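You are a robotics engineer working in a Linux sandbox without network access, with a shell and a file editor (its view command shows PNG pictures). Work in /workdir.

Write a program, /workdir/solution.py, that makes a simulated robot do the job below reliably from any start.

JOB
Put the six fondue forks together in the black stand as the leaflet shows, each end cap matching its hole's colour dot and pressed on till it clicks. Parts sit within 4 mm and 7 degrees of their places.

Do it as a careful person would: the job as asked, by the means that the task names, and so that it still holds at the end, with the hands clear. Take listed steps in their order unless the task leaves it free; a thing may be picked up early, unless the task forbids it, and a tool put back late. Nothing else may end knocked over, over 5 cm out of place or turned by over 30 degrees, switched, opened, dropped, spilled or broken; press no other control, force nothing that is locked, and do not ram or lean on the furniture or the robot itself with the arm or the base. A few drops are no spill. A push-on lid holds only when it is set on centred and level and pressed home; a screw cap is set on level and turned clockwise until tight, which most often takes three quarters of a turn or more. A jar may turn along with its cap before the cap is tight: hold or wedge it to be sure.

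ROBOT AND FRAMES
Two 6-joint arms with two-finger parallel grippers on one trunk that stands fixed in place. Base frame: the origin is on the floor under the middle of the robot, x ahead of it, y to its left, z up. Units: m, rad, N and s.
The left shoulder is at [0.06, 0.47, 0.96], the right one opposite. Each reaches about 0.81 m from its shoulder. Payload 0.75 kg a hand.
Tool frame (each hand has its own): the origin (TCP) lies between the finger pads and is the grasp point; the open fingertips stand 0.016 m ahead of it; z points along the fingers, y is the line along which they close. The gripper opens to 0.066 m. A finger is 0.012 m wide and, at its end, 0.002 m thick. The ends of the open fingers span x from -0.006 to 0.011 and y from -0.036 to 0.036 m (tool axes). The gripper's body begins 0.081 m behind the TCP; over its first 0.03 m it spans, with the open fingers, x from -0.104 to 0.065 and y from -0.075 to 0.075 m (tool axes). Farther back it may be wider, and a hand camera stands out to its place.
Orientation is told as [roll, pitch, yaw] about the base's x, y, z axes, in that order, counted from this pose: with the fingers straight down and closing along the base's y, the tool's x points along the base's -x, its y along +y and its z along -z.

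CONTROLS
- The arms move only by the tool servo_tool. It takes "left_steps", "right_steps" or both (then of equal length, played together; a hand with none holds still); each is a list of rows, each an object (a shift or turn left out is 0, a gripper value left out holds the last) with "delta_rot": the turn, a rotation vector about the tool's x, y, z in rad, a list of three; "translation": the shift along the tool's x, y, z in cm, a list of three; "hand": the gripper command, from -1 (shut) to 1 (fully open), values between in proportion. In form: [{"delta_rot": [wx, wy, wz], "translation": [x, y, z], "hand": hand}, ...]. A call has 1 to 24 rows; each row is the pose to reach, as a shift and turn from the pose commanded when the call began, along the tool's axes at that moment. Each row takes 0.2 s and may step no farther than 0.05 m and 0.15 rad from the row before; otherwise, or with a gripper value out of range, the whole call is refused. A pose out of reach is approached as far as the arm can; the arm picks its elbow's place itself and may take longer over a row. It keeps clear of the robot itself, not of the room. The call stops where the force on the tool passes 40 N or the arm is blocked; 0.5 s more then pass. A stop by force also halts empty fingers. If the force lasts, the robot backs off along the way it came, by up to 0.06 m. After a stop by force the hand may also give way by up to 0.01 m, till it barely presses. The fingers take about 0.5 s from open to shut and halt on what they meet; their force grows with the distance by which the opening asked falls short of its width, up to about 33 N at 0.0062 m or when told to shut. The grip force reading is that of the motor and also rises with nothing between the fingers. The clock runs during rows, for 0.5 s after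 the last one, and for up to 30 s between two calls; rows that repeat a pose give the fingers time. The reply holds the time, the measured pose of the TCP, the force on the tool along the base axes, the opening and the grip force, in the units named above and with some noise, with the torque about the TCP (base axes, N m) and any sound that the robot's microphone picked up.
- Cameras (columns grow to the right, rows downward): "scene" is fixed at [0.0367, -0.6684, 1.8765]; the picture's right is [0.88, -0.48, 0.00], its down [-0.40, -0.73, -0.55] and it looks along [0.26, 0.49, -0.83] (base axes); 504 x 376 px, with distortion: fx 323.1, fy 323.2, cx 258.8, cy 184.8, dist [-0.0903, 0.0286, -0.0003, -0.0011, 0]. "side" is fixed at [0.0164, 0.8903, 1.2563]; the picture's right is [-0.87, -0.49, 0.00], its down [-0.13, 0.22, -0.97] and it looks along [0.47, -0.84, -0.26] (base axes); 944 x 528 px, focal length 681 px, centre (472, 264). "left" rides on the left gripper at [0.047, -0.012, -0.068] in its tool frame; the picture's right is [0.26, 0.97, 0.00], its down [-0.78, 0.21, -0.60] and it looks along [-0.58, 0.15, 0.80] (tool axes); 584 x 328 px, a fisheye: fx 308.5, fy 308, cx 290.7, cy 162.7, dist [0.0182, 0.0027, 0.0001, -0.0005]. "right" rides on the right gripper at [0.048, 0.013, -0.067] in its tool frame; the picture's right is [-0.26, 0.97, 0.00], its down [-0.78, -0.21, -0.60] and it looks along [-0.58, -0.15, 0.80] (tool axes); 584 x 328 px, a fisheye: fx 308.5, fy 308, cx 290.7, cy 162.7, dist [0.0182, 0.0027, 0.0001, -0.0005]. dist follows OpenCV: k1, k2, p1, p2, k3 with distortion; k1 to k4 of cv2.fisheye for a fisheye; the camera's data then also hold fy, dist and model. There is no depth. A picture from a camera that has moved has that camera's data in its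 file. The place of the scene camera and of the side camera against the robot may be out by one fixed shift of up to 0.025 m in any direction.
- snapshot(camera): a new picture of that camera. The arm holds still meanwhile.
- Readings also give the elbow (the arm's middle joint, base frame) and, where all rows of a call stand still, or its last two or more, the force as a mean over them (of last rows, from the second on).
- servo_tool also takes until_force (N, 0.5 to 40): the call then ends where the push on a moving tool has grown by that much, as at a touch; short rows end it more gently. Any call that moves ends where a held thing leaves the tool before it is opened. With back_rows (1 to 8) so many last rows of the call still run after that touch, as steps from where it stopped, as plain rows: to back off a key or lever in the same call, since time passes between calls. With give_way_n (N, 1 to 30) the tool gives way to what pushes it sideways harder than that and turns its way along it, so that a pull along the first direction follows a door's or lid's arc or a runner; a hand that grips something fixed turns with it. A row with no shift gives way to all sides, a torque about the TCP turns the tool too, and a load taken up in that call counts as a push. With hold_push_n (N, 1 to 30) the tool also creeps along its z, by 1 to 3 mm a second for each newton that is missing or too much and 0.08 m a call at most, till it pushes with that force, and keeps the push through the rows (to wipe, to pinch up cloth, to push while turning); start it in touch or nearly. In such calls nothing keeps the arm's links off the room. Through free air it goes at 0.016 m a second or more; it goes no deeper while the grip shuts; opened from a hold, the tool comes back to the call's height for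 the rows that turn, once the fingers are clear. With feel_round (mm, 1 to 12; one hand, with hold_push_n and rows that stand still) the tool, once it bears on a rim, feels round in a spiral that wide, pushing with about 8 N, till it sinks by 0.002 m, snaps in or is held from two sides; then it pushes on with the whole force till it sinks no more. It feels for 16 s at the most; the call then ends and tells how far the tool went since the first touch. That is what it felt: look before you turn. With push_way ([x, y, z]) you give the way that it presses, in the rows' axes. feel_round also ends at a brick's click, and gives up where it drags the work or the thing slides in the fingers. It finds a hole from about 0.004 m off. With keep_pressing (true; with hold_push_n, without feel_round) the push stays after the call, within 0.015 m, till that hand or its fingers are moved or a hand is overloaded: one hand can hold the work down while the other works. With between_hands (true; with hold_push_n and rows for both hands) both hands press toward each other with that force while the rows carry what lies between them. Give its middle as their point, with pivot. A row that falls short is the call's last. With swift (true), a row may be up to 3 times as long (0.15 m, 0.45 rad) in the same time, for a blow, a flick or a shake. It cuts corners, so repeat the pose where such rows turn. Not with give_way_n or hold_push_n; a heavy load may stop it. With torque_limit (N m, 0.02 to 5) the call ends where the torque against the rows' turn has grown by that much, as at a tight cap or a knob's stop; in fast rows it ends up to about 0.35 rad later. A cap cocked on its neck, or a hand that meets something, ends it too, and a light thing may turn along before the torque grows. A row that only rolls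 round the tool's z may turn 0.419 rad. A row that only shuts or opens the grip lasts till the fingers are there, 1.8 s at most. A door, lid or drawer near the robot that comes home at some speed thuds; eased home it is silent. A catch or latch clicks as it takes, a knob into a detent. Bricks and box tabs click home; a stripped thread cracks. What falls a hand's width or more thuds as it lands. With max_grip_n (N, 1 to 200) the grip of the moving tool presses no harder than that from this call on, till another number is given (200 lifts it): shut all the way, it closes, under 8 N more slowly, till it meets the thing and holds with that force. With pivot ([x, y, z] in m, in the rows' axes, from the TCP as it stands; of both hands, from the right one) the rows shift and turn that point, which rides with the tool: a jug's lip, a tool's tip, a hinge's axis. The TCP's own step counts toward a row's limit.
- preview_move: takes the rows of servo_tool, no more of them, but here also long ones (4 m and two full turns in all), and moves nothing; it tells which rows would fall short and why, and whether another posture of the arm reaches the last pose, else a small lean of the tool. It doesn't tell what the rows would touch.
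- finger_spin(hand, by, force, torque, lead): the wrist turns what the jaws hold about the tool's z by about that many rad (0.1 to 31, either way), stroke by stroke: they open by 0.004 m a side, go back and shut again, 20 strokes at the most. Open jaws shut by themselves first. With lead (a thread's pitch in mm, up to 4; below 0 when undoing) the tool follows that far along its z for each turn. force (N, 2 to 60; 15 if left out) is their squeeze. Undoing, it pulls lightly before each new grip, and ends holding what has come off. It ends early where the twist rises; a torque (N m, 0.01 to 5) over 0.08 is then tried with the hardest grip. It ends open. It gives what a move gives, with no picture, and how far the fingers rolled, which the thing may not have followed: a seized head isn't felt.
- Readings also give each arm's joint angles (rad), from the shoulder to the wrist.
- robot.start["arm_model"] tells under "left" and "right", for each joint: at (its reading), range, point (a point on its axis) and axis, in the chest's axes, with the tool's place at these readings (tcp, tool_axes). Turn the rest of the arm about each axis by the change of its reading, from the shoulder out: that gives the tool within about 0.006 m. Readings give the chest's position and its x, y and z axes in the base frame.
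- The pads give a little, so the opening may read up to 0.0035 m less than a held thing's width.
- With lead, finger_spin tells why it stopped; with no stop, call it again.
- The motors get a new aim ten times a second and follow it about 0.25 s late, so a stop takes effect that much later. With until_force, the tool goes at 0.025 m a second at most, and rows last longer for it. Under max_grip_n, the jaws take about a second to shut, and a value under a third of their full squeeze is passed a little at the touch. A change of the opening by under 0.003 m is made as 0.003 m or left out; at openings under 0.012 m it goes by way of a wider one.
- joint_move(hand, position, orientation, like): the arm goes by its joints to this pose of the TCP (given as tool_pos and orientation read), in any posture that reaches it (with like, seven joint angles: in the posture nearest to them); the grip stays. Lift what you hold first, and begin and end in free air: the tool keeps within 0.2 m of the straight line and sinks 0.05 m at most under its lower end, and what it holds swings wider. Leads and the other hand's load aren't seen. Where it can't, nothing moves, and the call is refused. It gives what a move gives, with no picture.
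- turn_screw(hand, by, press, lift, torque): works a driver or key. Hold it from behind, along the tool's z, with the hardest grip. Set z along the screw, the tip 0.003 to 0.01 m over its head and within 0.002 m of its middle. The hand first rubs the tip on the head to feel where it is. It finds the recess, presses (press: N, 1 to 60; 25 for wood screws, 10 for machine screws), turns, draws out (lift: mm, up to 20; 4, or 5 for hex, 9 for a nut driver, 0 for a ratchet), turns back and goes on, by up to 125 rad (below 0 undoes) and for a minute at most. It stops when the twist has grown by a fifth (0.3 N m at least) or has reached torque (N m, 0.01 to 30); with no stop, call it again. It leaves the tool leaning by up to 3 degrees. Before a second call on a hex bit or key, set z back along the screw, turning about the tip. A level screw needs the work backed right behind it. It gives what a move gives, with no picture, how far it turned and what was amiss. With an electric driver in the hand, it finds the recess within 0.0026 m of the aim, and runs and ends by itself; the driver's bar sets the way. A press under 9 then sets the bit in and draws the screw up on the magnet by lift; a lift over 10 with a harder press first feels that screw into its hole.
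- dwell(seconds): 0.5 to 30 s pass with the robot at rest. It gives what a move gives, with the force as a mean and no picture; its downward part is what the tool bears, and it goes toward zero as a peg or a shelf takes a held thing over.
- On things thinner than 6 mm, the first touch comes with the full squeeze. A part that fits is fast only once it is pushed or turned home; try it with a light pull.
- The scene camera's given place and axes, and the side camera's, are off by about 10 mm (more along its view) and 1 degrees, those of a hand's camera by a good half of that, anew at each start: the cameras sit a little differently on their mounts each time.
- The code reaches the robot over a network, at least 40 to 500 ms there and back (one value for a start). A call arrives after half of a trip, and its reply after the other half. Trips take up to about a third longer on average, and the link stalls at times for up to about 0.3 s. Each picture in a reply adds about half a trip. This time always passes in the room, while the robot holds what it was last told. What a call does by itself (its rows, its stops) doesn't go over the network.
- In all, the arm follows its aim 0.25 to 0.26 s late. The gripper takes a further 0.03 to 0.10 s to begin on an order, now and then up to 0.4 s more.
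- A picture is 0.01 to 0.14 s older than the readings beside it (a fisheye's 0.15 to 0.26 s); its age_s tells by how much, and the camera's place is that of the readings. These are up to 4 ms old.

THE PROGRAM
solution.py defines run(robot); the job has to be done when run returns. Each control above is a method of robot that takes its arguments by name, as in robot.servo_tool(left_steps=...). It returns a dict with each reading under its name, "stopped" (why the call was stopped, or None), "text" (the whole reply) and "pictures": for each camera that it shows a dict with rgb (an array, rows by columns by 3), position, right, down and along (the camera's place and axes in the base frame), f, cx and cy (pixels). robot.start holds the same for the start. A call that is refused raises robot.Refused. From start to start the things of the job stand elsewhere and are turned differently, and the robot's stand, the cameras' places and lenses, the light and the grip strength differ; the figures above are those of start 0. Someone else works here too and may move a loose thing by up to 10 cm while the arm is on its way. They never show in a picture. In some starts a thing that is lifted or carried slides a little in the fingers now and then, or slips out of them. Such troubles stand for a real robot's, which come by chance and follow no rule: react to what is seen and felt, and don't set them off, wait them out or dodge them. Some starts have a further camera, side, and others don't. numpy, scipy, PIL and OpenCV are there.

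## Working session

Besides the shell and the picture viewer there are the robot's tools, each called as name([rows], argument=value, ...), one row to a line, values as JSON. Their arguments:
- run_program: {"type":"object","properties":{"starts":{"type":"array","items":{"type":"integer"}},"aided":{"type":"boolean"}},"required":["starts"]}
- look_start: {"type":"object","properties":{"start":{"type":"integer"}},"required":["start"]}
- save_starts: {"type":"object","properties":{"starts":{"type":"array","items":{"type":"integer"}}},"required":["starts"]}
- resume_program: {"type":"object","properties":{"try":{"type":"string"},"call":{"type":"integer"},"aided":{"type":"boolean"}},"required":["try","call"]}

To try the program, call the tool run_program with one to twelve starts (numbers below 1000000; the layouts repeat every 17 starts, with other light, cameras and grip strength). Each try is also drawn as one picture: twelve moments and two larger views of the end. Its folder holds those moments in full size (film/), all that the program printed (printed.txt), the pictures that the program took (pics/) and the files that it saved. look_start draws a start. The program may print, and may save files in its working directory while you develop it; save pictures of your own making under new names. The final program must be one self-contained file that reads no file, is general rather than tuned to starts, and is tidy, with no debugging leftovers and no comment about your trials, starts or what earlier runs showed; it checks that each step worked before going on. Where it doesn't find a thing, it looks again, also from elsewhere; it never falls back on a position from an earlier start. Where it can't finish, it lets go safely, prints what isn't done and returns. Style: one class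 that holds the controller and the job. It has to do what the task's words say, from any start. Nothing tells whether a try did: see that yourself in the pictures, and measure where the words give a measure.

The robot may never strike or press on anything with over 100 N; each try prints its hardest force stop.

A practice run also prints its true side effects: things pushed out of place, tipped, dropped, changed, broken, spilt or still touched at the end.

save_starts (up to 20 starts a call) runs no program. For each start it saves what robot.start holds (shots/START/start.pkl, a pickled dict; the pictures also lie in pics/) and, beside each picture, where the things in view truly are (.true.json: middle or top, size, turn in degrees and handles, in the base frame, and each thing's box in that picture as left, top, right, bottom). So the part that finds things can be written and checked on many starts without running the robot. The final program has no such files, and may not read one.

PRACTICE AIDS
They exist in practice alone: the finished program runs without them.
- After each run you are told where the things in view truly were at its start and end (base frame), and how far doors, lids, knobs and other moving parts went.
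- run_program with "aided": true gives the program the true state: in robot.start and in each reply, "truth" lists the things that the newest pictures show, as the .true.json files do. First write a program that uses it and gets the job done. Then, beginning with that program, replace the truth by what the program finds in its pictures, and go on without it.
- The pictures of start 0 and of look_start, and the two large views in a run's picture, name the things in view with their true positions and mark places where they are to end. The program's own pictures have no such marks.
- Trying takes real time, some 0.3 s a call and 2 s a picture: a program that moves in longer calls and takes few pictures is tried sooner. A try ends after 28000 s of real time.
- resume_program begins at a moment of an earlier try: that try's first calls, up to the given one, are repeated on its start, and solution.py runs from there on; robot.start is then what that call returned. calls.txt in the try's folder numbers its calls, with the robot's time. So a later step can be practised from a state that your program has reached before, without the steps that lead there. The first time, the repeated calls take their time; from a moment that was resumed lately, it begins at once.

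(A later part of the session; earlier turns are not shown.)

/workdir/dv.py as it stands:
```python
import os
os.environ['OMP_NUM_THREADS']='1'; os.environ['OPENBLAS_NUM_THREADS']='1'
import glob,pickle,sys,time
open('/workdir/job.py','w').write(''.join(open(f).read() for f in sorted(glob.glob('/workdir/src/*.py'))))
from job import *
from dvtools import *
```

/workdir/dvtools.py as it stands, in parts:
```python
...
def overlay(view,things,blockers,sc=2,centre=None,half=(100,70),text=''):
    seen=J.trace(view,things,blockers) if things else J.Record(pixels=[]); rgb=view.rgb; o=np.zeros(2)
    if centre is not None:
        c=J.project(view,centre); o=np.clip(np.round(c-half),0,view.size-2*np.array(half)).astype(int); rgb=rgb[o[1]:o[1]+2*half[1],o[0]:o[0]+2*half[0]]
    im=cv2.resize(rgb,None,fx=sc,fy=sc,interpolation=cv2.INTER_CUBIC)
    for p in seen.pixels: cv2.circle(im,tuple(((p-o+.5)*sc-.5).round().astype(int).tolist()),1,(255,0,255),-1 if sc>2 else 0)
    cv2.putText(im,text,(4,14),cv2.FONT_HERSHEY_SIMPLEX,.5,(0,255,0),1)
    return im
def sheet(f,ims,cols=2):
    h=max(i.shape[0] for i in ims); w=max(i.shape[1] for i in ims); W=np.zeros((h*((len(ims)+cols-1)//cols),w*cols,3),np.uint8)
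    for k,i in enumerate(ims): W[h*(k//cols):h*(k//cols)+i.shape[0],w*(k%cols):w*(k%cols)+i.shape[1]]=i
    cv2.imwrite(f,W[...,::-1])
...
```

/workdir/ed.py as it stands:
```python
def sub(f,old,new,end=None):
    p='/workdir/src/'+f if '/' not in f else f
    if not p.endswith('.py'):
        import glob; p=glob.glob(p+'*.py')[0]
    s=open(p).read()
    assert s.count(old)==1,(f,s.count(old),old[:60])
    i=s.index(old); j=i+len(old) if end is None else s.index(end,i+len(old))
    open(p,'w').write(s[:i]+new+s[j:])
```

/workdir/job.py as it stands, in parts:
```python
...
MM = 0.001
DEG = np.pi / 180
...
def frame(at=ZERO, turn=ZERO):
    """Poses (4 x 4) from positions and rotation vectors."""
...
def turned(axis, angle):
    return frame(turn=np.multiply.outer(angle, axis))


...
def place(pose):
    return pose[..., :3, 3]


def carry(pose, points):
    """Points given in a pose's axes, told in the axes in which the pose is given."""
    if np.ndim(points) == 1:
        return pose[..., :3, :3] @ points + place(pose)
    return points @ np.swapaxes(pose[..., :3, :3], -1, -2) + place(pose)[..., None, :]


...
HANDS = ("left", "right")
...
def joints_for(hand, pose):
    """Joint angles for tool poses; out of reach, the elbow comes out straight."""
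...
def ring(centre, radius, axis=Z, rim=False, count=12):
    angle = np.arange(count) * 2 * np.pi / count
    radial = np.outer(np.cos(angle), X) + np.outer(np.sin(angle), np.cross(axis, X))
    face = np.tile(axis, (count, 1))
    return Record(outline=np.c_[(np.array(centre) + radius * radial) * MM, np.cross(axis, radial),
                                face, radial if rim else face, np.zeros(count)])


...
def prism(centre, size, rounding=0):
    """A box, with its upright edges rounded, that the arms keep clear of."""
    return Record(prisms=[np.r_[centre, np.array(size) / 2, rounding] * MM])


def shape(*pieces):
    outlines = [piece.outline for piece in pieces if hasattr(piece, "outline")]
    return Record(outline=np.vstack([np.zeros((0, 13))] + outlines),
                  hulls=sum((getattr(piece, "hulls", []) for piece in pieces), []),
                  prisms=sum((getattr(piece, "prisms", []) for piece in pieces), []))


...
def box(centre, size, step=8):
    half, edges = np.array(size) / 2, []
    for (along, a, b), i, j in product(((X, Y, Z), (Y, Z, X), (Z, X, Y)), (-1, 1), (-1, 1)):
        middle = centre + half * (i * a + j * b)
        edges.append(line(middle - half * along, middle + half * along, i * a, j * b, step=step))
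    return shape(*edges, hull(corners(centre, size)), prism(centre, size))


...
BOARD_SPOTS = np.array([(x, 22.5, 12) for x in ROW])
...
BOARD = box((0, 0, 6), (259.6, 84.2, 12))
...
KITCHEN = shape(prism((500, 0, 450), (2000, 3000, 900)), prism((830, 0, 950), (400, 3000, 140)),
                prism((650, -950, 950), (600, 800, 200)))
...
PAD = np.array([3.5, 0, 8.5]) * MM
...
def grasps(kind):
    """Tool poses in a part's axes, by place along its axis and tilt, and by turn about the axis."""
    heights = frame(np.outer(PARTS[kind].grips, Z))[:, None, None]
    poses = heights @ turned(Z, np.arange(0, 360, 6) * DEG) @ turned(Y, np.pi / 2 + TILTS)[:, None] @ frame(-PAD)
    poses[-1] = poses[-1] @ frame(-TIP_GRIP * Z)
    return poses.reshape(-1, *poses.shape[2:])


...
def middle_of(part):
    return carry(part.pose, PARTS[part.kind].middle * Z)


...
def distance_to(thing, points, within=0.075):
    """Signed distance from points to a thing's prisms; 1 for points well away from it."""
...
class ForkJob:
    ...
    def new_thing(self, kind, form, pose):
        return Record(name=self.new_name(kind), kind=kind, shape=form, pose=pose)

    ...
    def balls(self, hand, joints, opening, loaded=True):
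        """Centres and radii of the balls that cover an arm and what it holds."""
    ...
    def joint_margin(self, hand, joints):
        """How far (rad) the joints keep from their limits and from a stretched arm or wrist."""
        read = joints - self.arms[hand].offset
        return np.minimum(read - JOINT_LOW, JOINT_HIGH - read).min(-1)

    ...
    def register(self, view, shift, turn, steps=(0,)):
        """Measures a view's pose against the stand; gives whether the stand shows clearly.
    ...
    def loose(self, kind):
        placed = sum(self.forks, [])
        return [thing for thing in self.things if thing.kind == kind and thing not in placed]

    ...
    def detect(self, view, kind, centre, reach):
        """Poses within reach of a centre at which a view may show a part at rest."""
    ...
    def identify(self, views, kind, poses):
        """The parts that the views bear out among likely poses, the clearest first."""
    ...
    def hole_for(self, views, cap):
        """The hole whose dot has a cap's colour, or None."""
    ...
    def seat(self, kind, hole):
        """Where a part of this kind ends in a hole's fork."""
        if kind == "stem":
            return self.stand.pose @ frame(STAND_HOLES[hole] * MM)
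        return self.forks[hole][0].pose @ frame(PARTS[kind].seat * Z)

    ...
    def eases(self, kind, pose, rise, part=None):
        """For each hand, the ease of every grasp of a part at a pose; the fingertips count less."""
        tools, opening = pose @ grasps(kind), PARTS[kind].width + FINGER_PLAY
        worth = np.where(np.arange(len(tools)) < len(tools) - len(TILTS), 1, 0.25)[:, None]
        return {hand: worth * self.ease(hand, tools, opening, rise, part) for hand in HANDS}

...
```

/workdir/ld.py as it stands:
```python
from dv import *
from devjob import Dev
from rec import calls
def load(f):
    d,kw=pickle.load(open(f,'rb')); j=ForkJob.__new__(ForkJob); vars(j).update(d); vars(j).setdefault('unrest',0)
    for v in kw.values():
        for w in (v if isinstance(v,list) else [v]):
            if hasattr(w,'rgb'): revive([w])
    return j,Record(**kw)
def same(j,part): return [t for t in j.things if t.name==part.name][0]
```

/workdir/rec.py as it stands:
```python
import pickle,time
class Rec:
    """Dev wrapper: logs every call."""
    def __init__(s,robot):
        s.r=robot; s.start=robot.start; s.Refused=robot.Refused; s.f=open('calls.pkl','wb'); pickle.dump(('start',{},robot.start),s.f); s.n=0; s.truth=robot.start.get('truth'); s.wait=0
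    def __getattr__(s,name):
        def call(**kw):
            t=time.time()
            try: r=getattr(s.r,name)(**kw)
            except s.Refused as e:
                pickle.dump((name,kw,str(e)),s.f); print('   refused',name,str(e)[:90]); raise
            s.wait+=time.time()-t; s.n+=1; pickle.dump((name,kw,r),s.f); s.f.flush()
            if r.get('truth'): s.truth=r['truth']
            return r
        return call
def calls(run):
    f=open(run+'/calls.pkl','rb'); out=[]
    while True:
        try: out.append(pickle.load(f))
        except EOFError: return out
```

View /workdir/t.jpg

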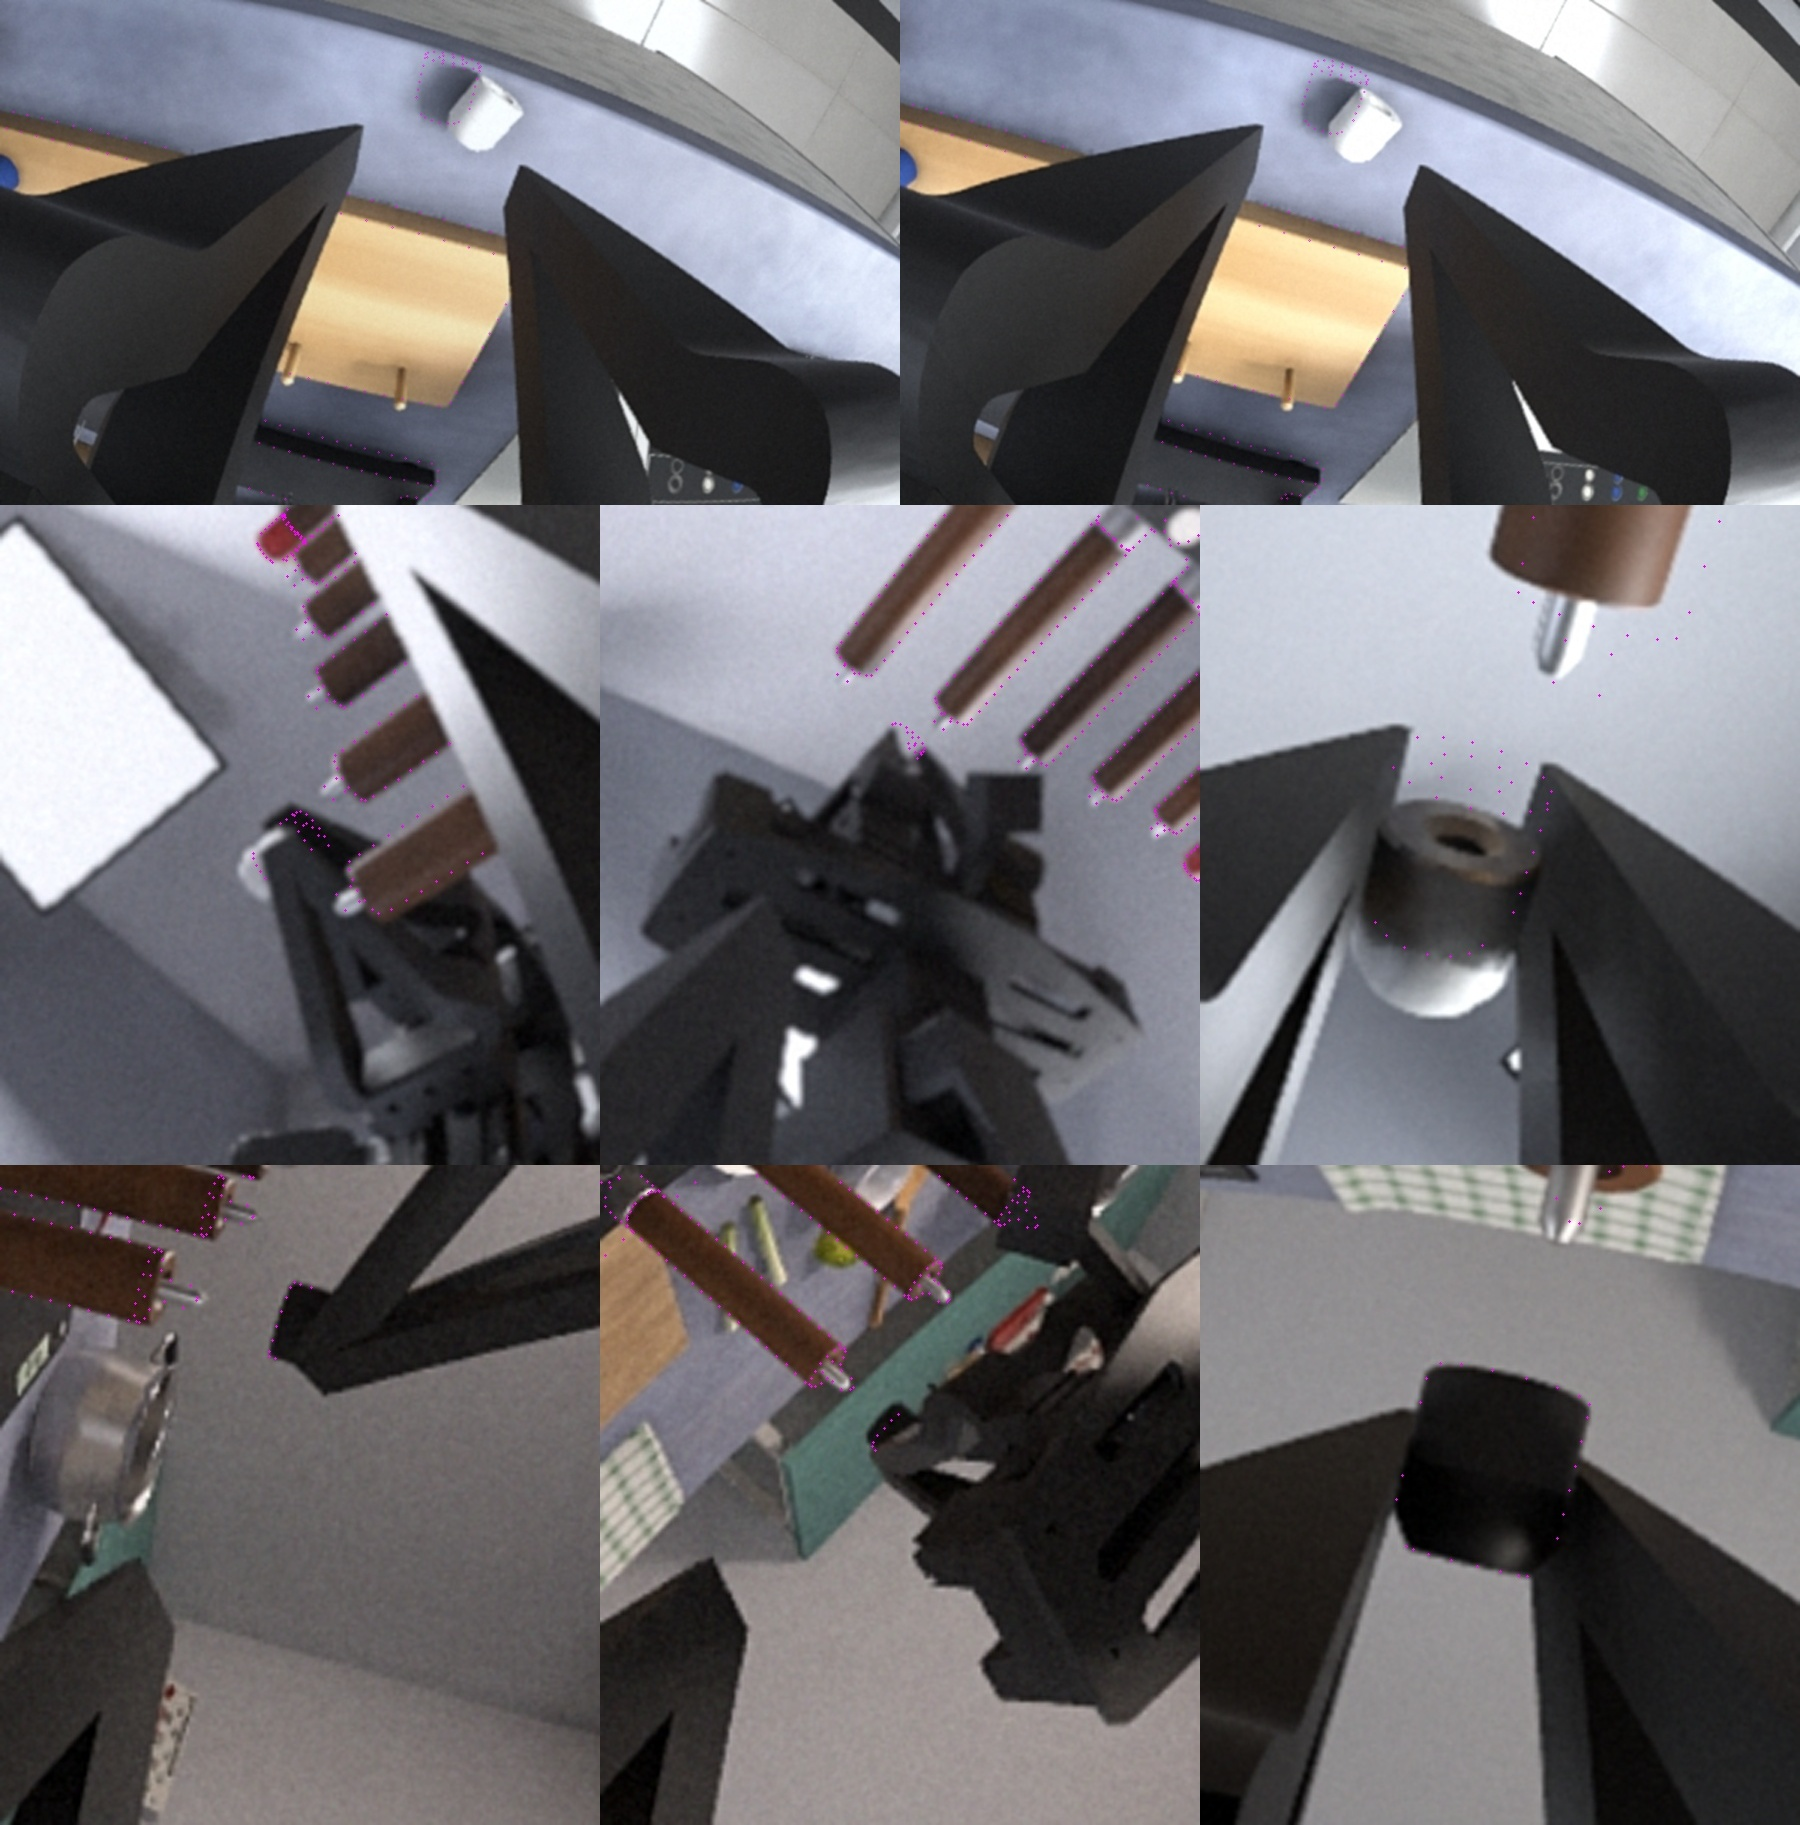

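```bash
cd /workdir && ls runs/015_start7/w*.pkl | tail -3; grep "keep cap" runs/015_start7/log.txt; cat > t16.py <<'E'
from ld import *
import sys
j,a=load(sys.argv[1])
print([(t.name,(place(t.pose)*1000).round().tolist(),round(np.arctan2(t.pose[1,0],t.pose[0,0])/DEG)) for t in j.things if t.kind in('stand','board','rack','leaflet','cap')])
for cap in j.loose('cap'):
    print(cap.name,place(cap.pose),cap.pose[:3,2],cap.hole)
    tools=cap.pose@grasps('cap')
    for h in HANDS:
        q=joints_for(h,tools); ok=j.joint_margin(h,q)>0
        E=j.eases('cap',cap.pose,.035,cap)[h]
        P=j.eases('cap',j.seat('cap',cap.hole),.0237,j.forks[cap.hole][-1])[h]
        room=np.full(ok.shape,-1.); room[ok]=j.room(h,q[ok],.03,[cap],loaded=False)
        print(' ',h,'reach',ok.sum(),'room',(room>.001).sum(),'best %.1f'%(room.max()*1000),'ease',(E>0).sum(),'rows',np.flatnonzero(E.any(1)),'put rows',np.flatnonzero(P.any(1)))
E
python3 t16.py runs/015_start7/w44.pkl
```

```text
runs/015_start7/w50.pkl
runs/015_start7/w51.pkl
runs/015_start7/w52.pkl
    keep cap 885 [331. 231. 908.] axis [0. 0. 1.] 2 true-est [-1.   1.4  0. ] tilt 0
    keep cap 888 [341.  72. 920.] axis [0. 0. 1.] 0 true-est [-1.5  3.   0. ] tilt 0
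    keep cap 894 [342. 170. 920.] axis [0. 0. 1.] 4 
    keep cap 938 [362.  -4. 920.] axis [0. 0. 1.] 3 
    keep cap 904 [500. -86. 908.] axis [0. 0. 1.] 1 true-est [-0.  -0.2  0. ] tilt 0
    keep cap 960 [441. 120. 908.] axis [0. 0. 1.] 5 
[('stand 23', [506.0, 92.0, 900.0], -90), ('board 144', [364.0, 95.0, 900.0], -88), ('rack 165', [420.0, -163.0, 900.0], -88), ('leaflet 193', [304.0, 297.0, 900.0], -92), ('cap 885', [331.0, 231.0, 900.0], 0), ('cap 888', [505.0, 197.0, 1134.0], -90), ('cap 938', [506.0, 71.0, 1134.0], -90), ('cap 904', [500.0, -86.0, 900.0], 0), ('cap 960', [351.0, 115.0, 946.0], 0)]
cap 885 [0.33 0.23 0.9 ] [0. 0. 1.] 2
  left reach 1477 room 0 best 1.0 ease 0 rows [] put rows [ 0  1  2  3  4  5  6  7 11 12 13 14 15 16 17 18 22 23 24 25 26 27 28 29]
  right reach 143 room 0 best -4.6 ease 0 rows [] put rows [22]
cap 904 [ 0.5  -0.09  0.9 ] [0. 0. 1.] 1
  left reach 275 room 0 best -11.8 ease 0 rows [] put rows [ 0  1  2  3  4  5  6  7  8 11 12 13 14 15 16 17 18 19 22 23 24 25 26 27 28 29 30]
  right reach 856 room 22 best 3.0 ease 0 rows [] put rows []
cap 960 [0.35 0.11 0.95] [ 0. -0.  1.] 5
  left reach 1372 room 1007 best 37.8 ease 912 rows [ 1  2  3  4  5  6  7  8  9 10 12 13 14 15 16 17 18 19 20 21 23 24 25 26 27 28 29 30 31 32] put rows [ 0  1  2  3  4 11 12 13 14 15 22 23 24 25 26 27]
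  right reach 479 room 338 best 37.0 ease 300 rows [ 1  2  3  4  5  6  7  8 12 13 14 15 16 17 18 19 23 24 25 26 27 28 29 30] put rows [ 0  1  2  3  4  5 11 12 13 14 15 16 22 23 24 25 26 27]
```

View /workdir/runs/015_start7/film.png

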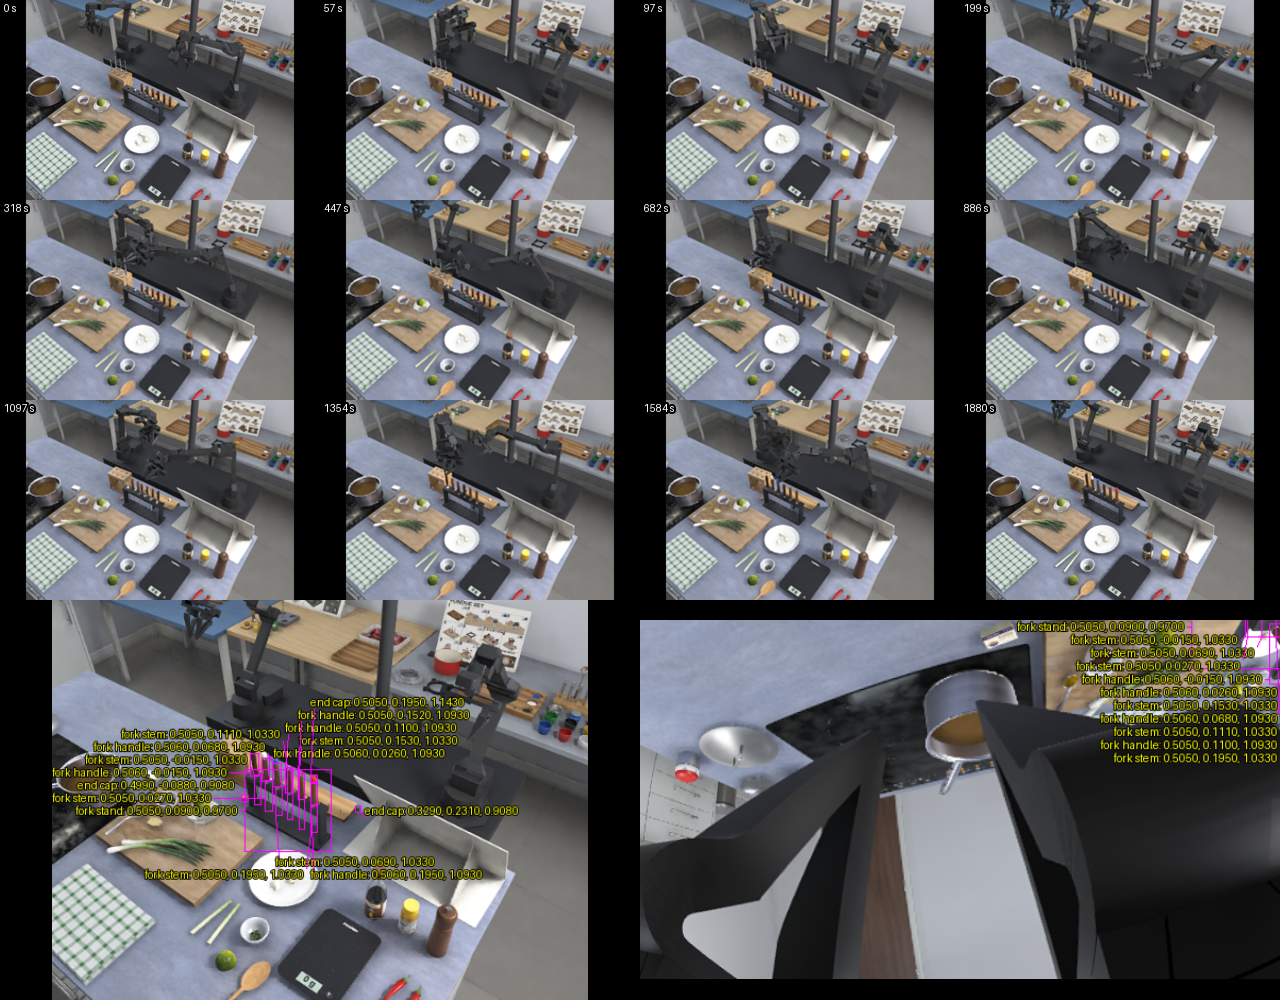

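```bash
cd /workdir && grep -h "keep cap" runs/01[345]_start*/log.txt | wc -l; for f in runs/01[345]_start*/log.txt; do echo -n "${f:5:11} "; grep "keep cap" $f | sed -E 's/.*keep cap [0-9]+ \[([^]]*)\] axis \[([^]]*)\] ([0-9]).*/\1|\2|\3/' | awk -F'|' '{split($1,p," "); split($2,a," "); printf "(%d,%d,%d%s h%s) ",p[1],p[2],p[3],(a[3]<0.5?" L":""),$3}'; echo; done
cat > t17.py <<'E'
from ld import *
j,a=load('runs/015_start8/058_spot.pkl'); v=a.view
j2,a2=load('runs/015_start8/059_spot.pkl')
j.register(v,2,.3)
peg=shape(rod(0,22,2),ring(22*Z,2,Z,True,8))
P=[j.new_thing('peg',peg,j.board.pose@frame(s*MM)) for s in BOARD_SPOTS]
sheet('t.jpg',[overlay(v,P+[j.board],[],8,place(P[0].pose),(100,50))],1)
E
python3 t17.py
```

```text
61
013_start0/ 
013_start13 
013_start3/ 
013_start6/ 
013_start7/ 
013_start9/ 
014_start13 (356,-75,920 h5) (360,-152,920 h0) (330,-232,907 L h1) (327,14,908 h2) (445,-181,908 h3) (324,-40,908 h4) (384,-132,920 h0) 
014_start2/ (396,152,920 h5) (379,94,920 h3) (500,139,908 h0) (411,319,908 h2) (378,51,920 h1) (381,220,920 h4) 
014_start5/ (337,25,920 h5) (341,208,908 h2) (434,-2,908 h0) (445,-34,908 h3) (336,67,920 h4) (289,-114,908 h1) 
014_start6/ (392,157,920 h0) (406,117,920 h3) (495,202,908 h5) (360,336,908 h2) (395,242,920 h4) (560,-48,908 h1) 
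014_start7/ 
014_start8/ 
015_start10 (352,172,920 h4) (312,-75,908 h1) (356,41,920 h0) (355,-1,920 h3) (299,193,908 h2) (448,62,908 h5) 
015_start11 (382,140,920 h0) (364,350,908 h2) (382,98,920 h3) (488,164,908 h5) (381,225,920 h4) (428,8,908 h1) 
015_start2/ (395,154,920 h5) (378,95,920 h3) (378,52,920 h1) (502,140,908 h0) (412,316,908 h2) (380,221,920 h4) 
015_start6/ (395,240,920 h4) (495,200,908 h5) (406,117,920 h3) (558,-46,908 h1) (392,156,920 h0) (359,337,908 h2) 
015_start7/ (331,231,908 h2) (341,72,920 h0) (342,170,920 h4) (362,-4,920 h3) (500,-86,908 h1) (441,120,908 h5) 
015_start8/ (352,174,920 h5) (436,151,908 h0) (293,251,907 L h4) (302,75,908 h1) (342,305,908 h2) (352,99,920 h3) 
```

View /workdir/t.jpg

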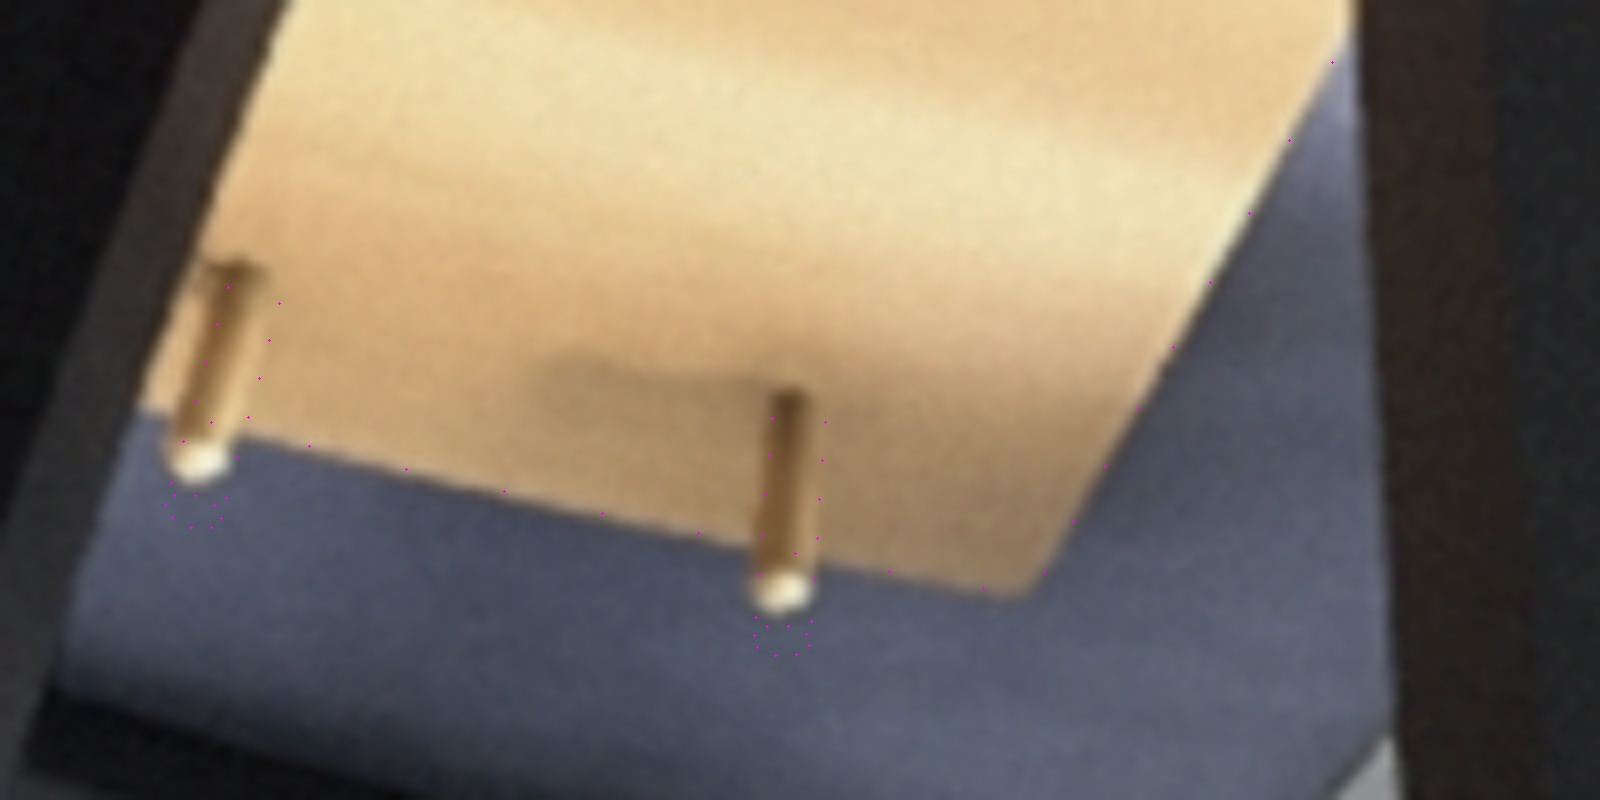

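```bash
cd /workdir && python3 - <<'E'
from ed import sub
sub('b_','BOARD = box((0, 0, 6), (259.6, 84.2, 12))','BOARD = shape(box((0, 0, 6), (259.6, 84.2, 12)), *(prism(spot + 9 * Z, (4, 4, 18), 2) for spot in BOARD_SPOTS))')
E
cat > t18.py <<'E'
from ld import *
import job as J, sys
def G(grips,tilts,step=6):
    P=[frame(h*MM*Z)@turned(Z,np.arange(0,360,step)*DEG)[None]@turned(Y,np.pi/2+np.array(tilts)*DEG)[:,None]@frame(-PAD-b*MM*Z) for h,b in grips]
    return np.concatenate(P)
def feas(j,pose,Gs,opening,rise,off,margin):
    best=-1
    for h in HANDS:
        tools=(pose@Gs).reshape(-1,4,4); sp=np.ones(len(tools))
        for back,up in ((0,0),(0,rise),(off,0),(off/2,0),(0,rise/2),(0,rise/5)):
            g=sp>0
            if not g.any(): break
            q=joints_for(h,frame(up*Z)@tools[g]@frame(-back*Z)); v=j.joint_margin(h,q)/.2
            if (v>0).any(): v[v>0]=np.minimum(v[v>0],(j.room(h,q[v>0],opening,[],loaded=False)-margin)/.007)
            sp[g]=np.minimum(sp[g],v)
        best=max(best,sp.max())
    return best>0
g0=[(9,0),(11.5,0),(8,4)]; T0=np.arange(30,76,7.5); T1=np.arange(30,91,7.5); T2=np.arange(30,136,7.5)
V={'base':(G(g0,T0),.03,.035,.045,.001),'rise15':(G(g0,T0),.03,.015,.045,.001),'flip':(G(g0,T2),.03,.015,.045,.001),
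   'flip+open23':(G(g0,T2),.023,.015,.045,.001),'+high':(G(g0+[(11.5,3)],T2),.023,.015,.045,.001),'+off30':(G(g0+[(11.5,3)],T2),.023,.015,.03,.001),'+m-1':(G(g0+[(11.5,3)],T2),.023,.015,.03,-.001)}
rng=np.random.default_rng(1)
for f in sys.argv[1:]:
    j,a=load(f); j.things=[t for t in j.things if t.kind!='cap']; j.board.shape=BOARD; j.unexplored.shape=KITCHEN
    P=carry(j.board.pose,np.c_[rng.uniform(-.2,.2,400),rng.uniform(-.08,.17,400),np.zeros(400)]); P[:,2]=.9
    d=np.min([distance_to(t,P+.008*Z) for t in j.things if t.kind not in('kitchen','unexplored')],0)
    P=P[(d>.0073)&(P[:,0]>.285)][:80]; left=list(P); out=[]
    for name,(Gs,*r) in V.items():
        left=[p for p in left if not feas(j,frame(p),Gs,*r)]; out.append('%s %d'%(name,len(left)))
    print(f,len(P),out,[(carry(inv(j.stand.pose),p)[:2]*1000).round().astype(int).tolist() for p in left],flush=True)
    if '7' in f[8:16]:
        for p in ((.331,.231,.9),(.5,-.086,.9)): print(p,[(n,bool(feas(j,frame(np.array(p)),*v))) for n,v in V.items()])
E
python3 -c "import dv"; (python3 t18.py runs/015_start7/w44.pkl runs/015_start10/w38.pkl > o1.txt &) ; timeout 560 python3 t18.py runs/015_start6/w30.pkl runs/015_start8/w38.pkl; sleep 5; cat o1.txt
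```

```text
runs/015_start6/w30.pkl 80 ['base 23', 'rise15 23', 'flip 20', 'flip+open23 17', '+high 14', '+off30 13', '+m-1 12'] [[-160, 16], [-198, -14], [-155, -18], [-154, -31], [-204, -4], [-189, -36], [-213, -90], [-171, -13], [-136, -46], [-171, -82], [-183, 3], [-208, -49]]
runs/015_start8/w38.pkl 80 ['base 17', 'rise15 17', 'flip 16', 'flip+open23 15', '+high 15', '+off30 14', '+m-1 13'] [[163, -8], [-148, -35], [-172, -76], [-193, -6], [-175, -65], [-171, -75], [-149, -26], [-183, -61], [175, 19], [182, -16], [189, 23], [-131, -43], [161, -17]]
runs/015_start7/w44.pkl 80 ['base 19', 'rise15 17', 'flip 15', 'flip+open23 14', '+high 12', '+off30 12', '+m-1 10'] [[-157, 20], [185, -37], [-193, -12], [-150, -14], [178, -33], [-148, -27], [-199, -4], [-203, -90], [-167, -10], [-179, 5]]
```

```bash
cd /workdir && cat o1.txt; cat > t19.py <<'E'
from ld import *
import sys
exec(open('t18.py').read().split("g0=")[0].split("import job as J, sys")[1])
j,a=load('runs/015_start7/w44.pkl'); j.things=[t for t in j.things if t.kind!='cap']; j.board.shape=BOARD
Gs=G([(9,0),(11.5,0),(8,4),(11.5,3)],np.arange(15,136,5),4).reshape(-1,4,4)
for p,h in (((.5,-.086,.9),'right'),((.331,.231,.9),'left')):
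    tools=frame(np.array(p))@Gs; q=joints_for(h,tools); m=j.joint_margin(h,q); ok=m>0
    r=np.full(len(q),-1.); r[ok]=j.room(h,q[ok],.023,[],loaded=False)
    for k in np.argsort(-r)[:60:6]:
        out=[]
        for back,up in ((0,0),(.02,0),(.045,0),(0,.015),(0,.035)):
            qq=joints_for(h,frame(up*Z)@tools[k]@frame(-back*Z))[None]
            c,rad=j.balls(h,qq,.023,False); D=np.array([distance_to(t,c)[0]-rad for t in j.things]); ti,bi=np.unravel_index(D.argmin(),D.shape)
            out.append('%.1f %s b%d m%.2f'%(D.min()*1000,j.things[ti].kind,bi,j.joint_margin(h,qq)[0]))
        print(tools[k][:3,2],'x',tools[k][:3,0],' | '.join(out))
print(len(FINGER_BALLS),len(GRIPPER_BALLS))
E
python3 t19.py
```

```text
runs/015_start7/w44.pkl 80 ['base 19', 'rise15 17', 'flip 15', 'flip+open23 14', '+high 12', '+off30 12', '+m-1 10'] [[-157, 20], [185, -37], [-193, -12], [-150, -14], [178, -33], [-148, -27], [-199, -4], [-203, -90], [-167, -10], [-179, 5]]
(0.331, 0.231, 0.9) [('base', False), ('rise15', False), ('flip', False), ('flip+open23', False), ('+high', False), ('+off30', False), ('+m-1', True)]
(0.5, -0.086, 0.9) [('base', False), ('rise15', True), ('flip', True), ('flip+open23', True), ('+high', True), ('+off30', True), ('+m-1', True)]
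runs/015_start10/w38.pkl 80 ['base 22', 'rise15 21', 'flip 18', 'flip+open23 17', '+high 17', '+off30 17', '+m-1 17'] [[-189, -49], [160, -25], [-177, -13], [-205, -51], [-168, 25], [-218, 21], [-207, -39], [-148, -13], [-203, -50], [-177, -3], [-214, -34], [151, 9], [153, -27], [164, 11], [-161, -22], [175, -25], [-165, 6]]
[-0.32  0.48 -0.82] x [-0.46  0.68  0.57] 5.5 kitchen b0 m0.04 | 8.1 rack b44 m-0.05 | 7.1 kitchen b50 m-0.35 | 2.3 rack b44 m-0.02 | 2.0 rack b44 m-0.15
[-0.35  0.61 -0.71] x [-0.35  0.61  0.71] 5.0 kitchen b50 m0.21 | 12.0 kitchen b47 m0.16 | 3.1 kitchen b47 m0.08 | 6.8 rack b44 m0.17 | 2.6 rack b44 m0.11
[-0.22  0.67 -0.71] x [-0.22  0.67  0.71] 5.0 kitchen b50 m0.41 | -4.3 rack b44 m0.43 | -7.9 rack b44 m0.45 | -7.2 rack b44 m0.42 | -16.4 rack b44 m0.44
[-0.38  0.66 -0.64] x [ 0.32 -0.56 -0.77] 4.9 kitchen b2 m0.21 | 10.7 kitchen b44 m0.17 | 1.1 kitchen b44 m0.10 | 8.2 rack b47 m0.18 | 3.2 rack b47 m0.13
[-0.14  0.81 -0.57] x [ 0.1  -0.56 -0.82] 4.8 kitchen b2 m0.47 | -3.7 rack b47 m0.50 | -22.0 rack b47 m0.54 | -1.2 rack b47 m0.50 | -21.2 rack b47 m0.52
[-0.29  0.5  -0.82] x [-0.41  0.71  0.57] 3.3 rack b44 m0.16 | 1.7 rack b44 m0.11 | 8.3 rack b44 m0.01 | -3.3 rack b44 m0.12 | -3.7 rack b44 m0.04
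[-0.2   0.79 -0.57] x [ 0.14 -0.56 -0.82] 3.1 kitchen b2 m0.43 | -2.5 rack b47 m0.45 | -13.9 rack b47 m0.48 | 0.9 rack b47 m0.45 | -18.1 rack b47 m0.47
[-0.32  0.56 -0.77] x [-0.38  0.66  0.64] 3.1 kitchen b0 m0.19 | 6.8 rack b44 m0.14 | 8.8 kitchen b47 m0.06 | 1.5 rack b44 m0.15 | -1.3 rack b44 m0.09
[-0.34  0.69 -0.64] x [ 0.28 -0.58 -0.77] 3.0 kitchen b2 m0.30 | 9.4 rack b47 m0.31 | 7.3 kitchen b44 m0.27 | 3.4 rack b47 m0.31 | -4.2 rack b47 m0.27
[-0.35  0.61 -0.71] x [ 0.35 -0.61 -0.71] 2.9 kitchen b2 m0.20 | 8.9 rack b47 m0.16 | 6.7 kitchen b44 m0.08 | 2.6 rack b47 m0.17 | -0.7 rack b47 m0.11
[ 0.   -0.09 -1.  ] x [ 0.03 -1.    0.09] 1.1 board b24 m0.67 | 16.5 board b24 m0.67 | 16.3 leaflet b44 m0.67 | 11.3 board b24 m0.67 | 19.7 leaflet b44 m0.66
[ 0. -0. -1.] x [-0.03  1.   -0.  ] 0.5 board b3 m0.96 | 14.4 leaflet b49 m0.91 | 25.5 leaflet b49 m0.83 | 11.0 board b0 m0.93 | 21.0 leaflet b49 m0.86
[-0.    0.09 -1.  ] x [ 0.03 -1.   -0.09] 0.3 board b27 m0.53 | 12.2 board b24 m0.54 | 33.8 leaflet b50 m0.54 | 7.8 board b24 m0.54 | 27.4 board b24 m0.54
[-0.  0. -1.] x [ 0.03 -1.   -0.  ] 0.2 board b27 m0.60 | 12.9 board b24 m0.60 | 29.0 leaflet b44 m0.60 | 8.0 board b24 m0.60 | 26.4 leaflet b50 m0.60
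[-0.01  0.17 -0.98] x [ 0.03 -0.98 -0.17] 0.2 board b27 m0.48 | 14.5 board b2 m0.49 | 37.6 leaflet b50 m0.49 | 10.3 board b24 m0.49 | 30.0 board b24 m0.50
[-0.01  0.09 -1.  ] x [ 0.1  -0.99 -0.09] -0.1 board b5 m0.47 | 15.2 board b2 m0.47 | 38.1 leaflet b44 m0.47 | 10.4 board b2 m0.47 | 30.3 board b2 m0.48
[-0.01  0.17 -0.98] x [-0.03  0.98  0.17] -0.2 board b3 m0.83 | 11.7 board b0 m0.77 | 36.3 board b0 m0.69 | 7.9 board b0 m0.79 | 27.2 board b0 m0.73
[ 0.03 -0.17 -0.98] x [-0.17  0.97 -0.17] -0.3 board b22 m0.81 | 6.9 leaflet b21 m0.87 | 4.4 leaflet b47 m0.95 | 10.0 leaflet b21 m0.86 | 10.6 leaflet b47 m0.92
[ 0.01  0.34 -0.94] x [-0.03 -0.94 -0.34] -0.3 board b30 m0.46 | 10.1 board b2 m0.46 | 33.6 board b2 m0.47 | 7.3 board b24 m0.47 | 26.6 board b24 m0.48
[-0.02  0.17 -0.98] x [ 0.1  -0.98 -0.17] -0.4 board b5 m0.42 | 11.6 board b2 m0.42 | 36.2 board b24 m0.43 | 7.4 board b2 m0.43 | 27.1 board b2 m0.43
22 11
```

```bash
cd /workdir && grep -B7 "keep cap 1036" runs/015_start8/log.txt | cut -c1-250; cat > t20.py <<'E'
from ld import *
import time
ims=[]
for f in ('015_start8/058','015_start8/059'):
    j,a=load('runs/%s_spot.pkl'%f); v=a.view; part=same(j,a.part); j.things.remove(part)
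    j.register(v,1.5,.2); t=time.time()
    R=j.identify([v],'cap',[part.pose]+j.detect(v,'cap',middle_of(part),.025)); print(time.time()-t)
    for p in R: print(f,'%.2f'%p.quality,middle_of(p)*1000,p.pose[:3,2],j.hole_for([v],p))
    ims.append(overlay(v,R,j.things,5,middle_of(part),(70,50)))
for k in (45,46,47,48,49,50,51,52):
    try: j,a=load('runs/015_start8/%03d_find.pkl'%k)
    except Exception: continue
    v=a.views[-1]; R=[p for p in j.identify(a.views,'cap',a.poses) if norm(middle_of(p)-(.293,.251,.907))<.02]
    if R and len(a.views)==1: print(k,'%.2f'%R[0].quality,middle_of(R[0])*1000,R[0].pose[:3,2]); ims.append(overlay(v,R,j.things,5,middle_of(R[0]),(70,50)))
sheet('t.jpg',ims,2)
E
python3 t20.py
```

```text
[49 c597 1499s/1694s]  spot handle q 0.84 moved [-0.  -0.6  0. ]  true-est [ 0.6 -0.2  0.7] tilt 0 
w33 call 597
[50 c603 1514s/1713s]  identify 1 0.79 [('0.79', [352, 174, 920], '', 5), ('0.75', [436, 151, 908], '', 0), ('0.55', [624, 349, 907], 'L', None), ('0.53', [561, 30, 908], '', 4), ('0.48', [631, 319, 908], '', 4), ('0.47', [288, 250, 908], 'L', 4)]
    keep cap 953 [352. 174. 920.] axis [0. 0. 1.] 5 
    keep cap 959 [436. 151. 908.] axis [0. 0. 1.] 0 true-est [-0.6  0.1  0. ] tilt 0
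[51 c606 1525s/1725s]  identify 1 0.60 []
[52 c610 1536s/1738s]  identify 1 0.07 [('0.56', [293, 251, 907], 'L', 4)]
    keep cap 1036 [293. 251. 907.] axis [1.   0.05 0.  ] 4 
0.4909839630126953
015_start8/058 0.54 [292.45 261.28 909.05] [ 0.93 -0.36 -0.01] 4
0.5511255264282227
015_start8/059 0.44 [293.7  257.94 908.23] [-0.93  0.36  0.01] 4
015_start8/059 0.41 [288.65 247.09 907.34] [-0.95  0.33  0.  ] 4
50 0.47 [287.73 249.54 907.84] [-1.   -0.08  0.  ]
52 0.56 [292.58 250.94 906.98] [1.   0.05 0.  ]
```

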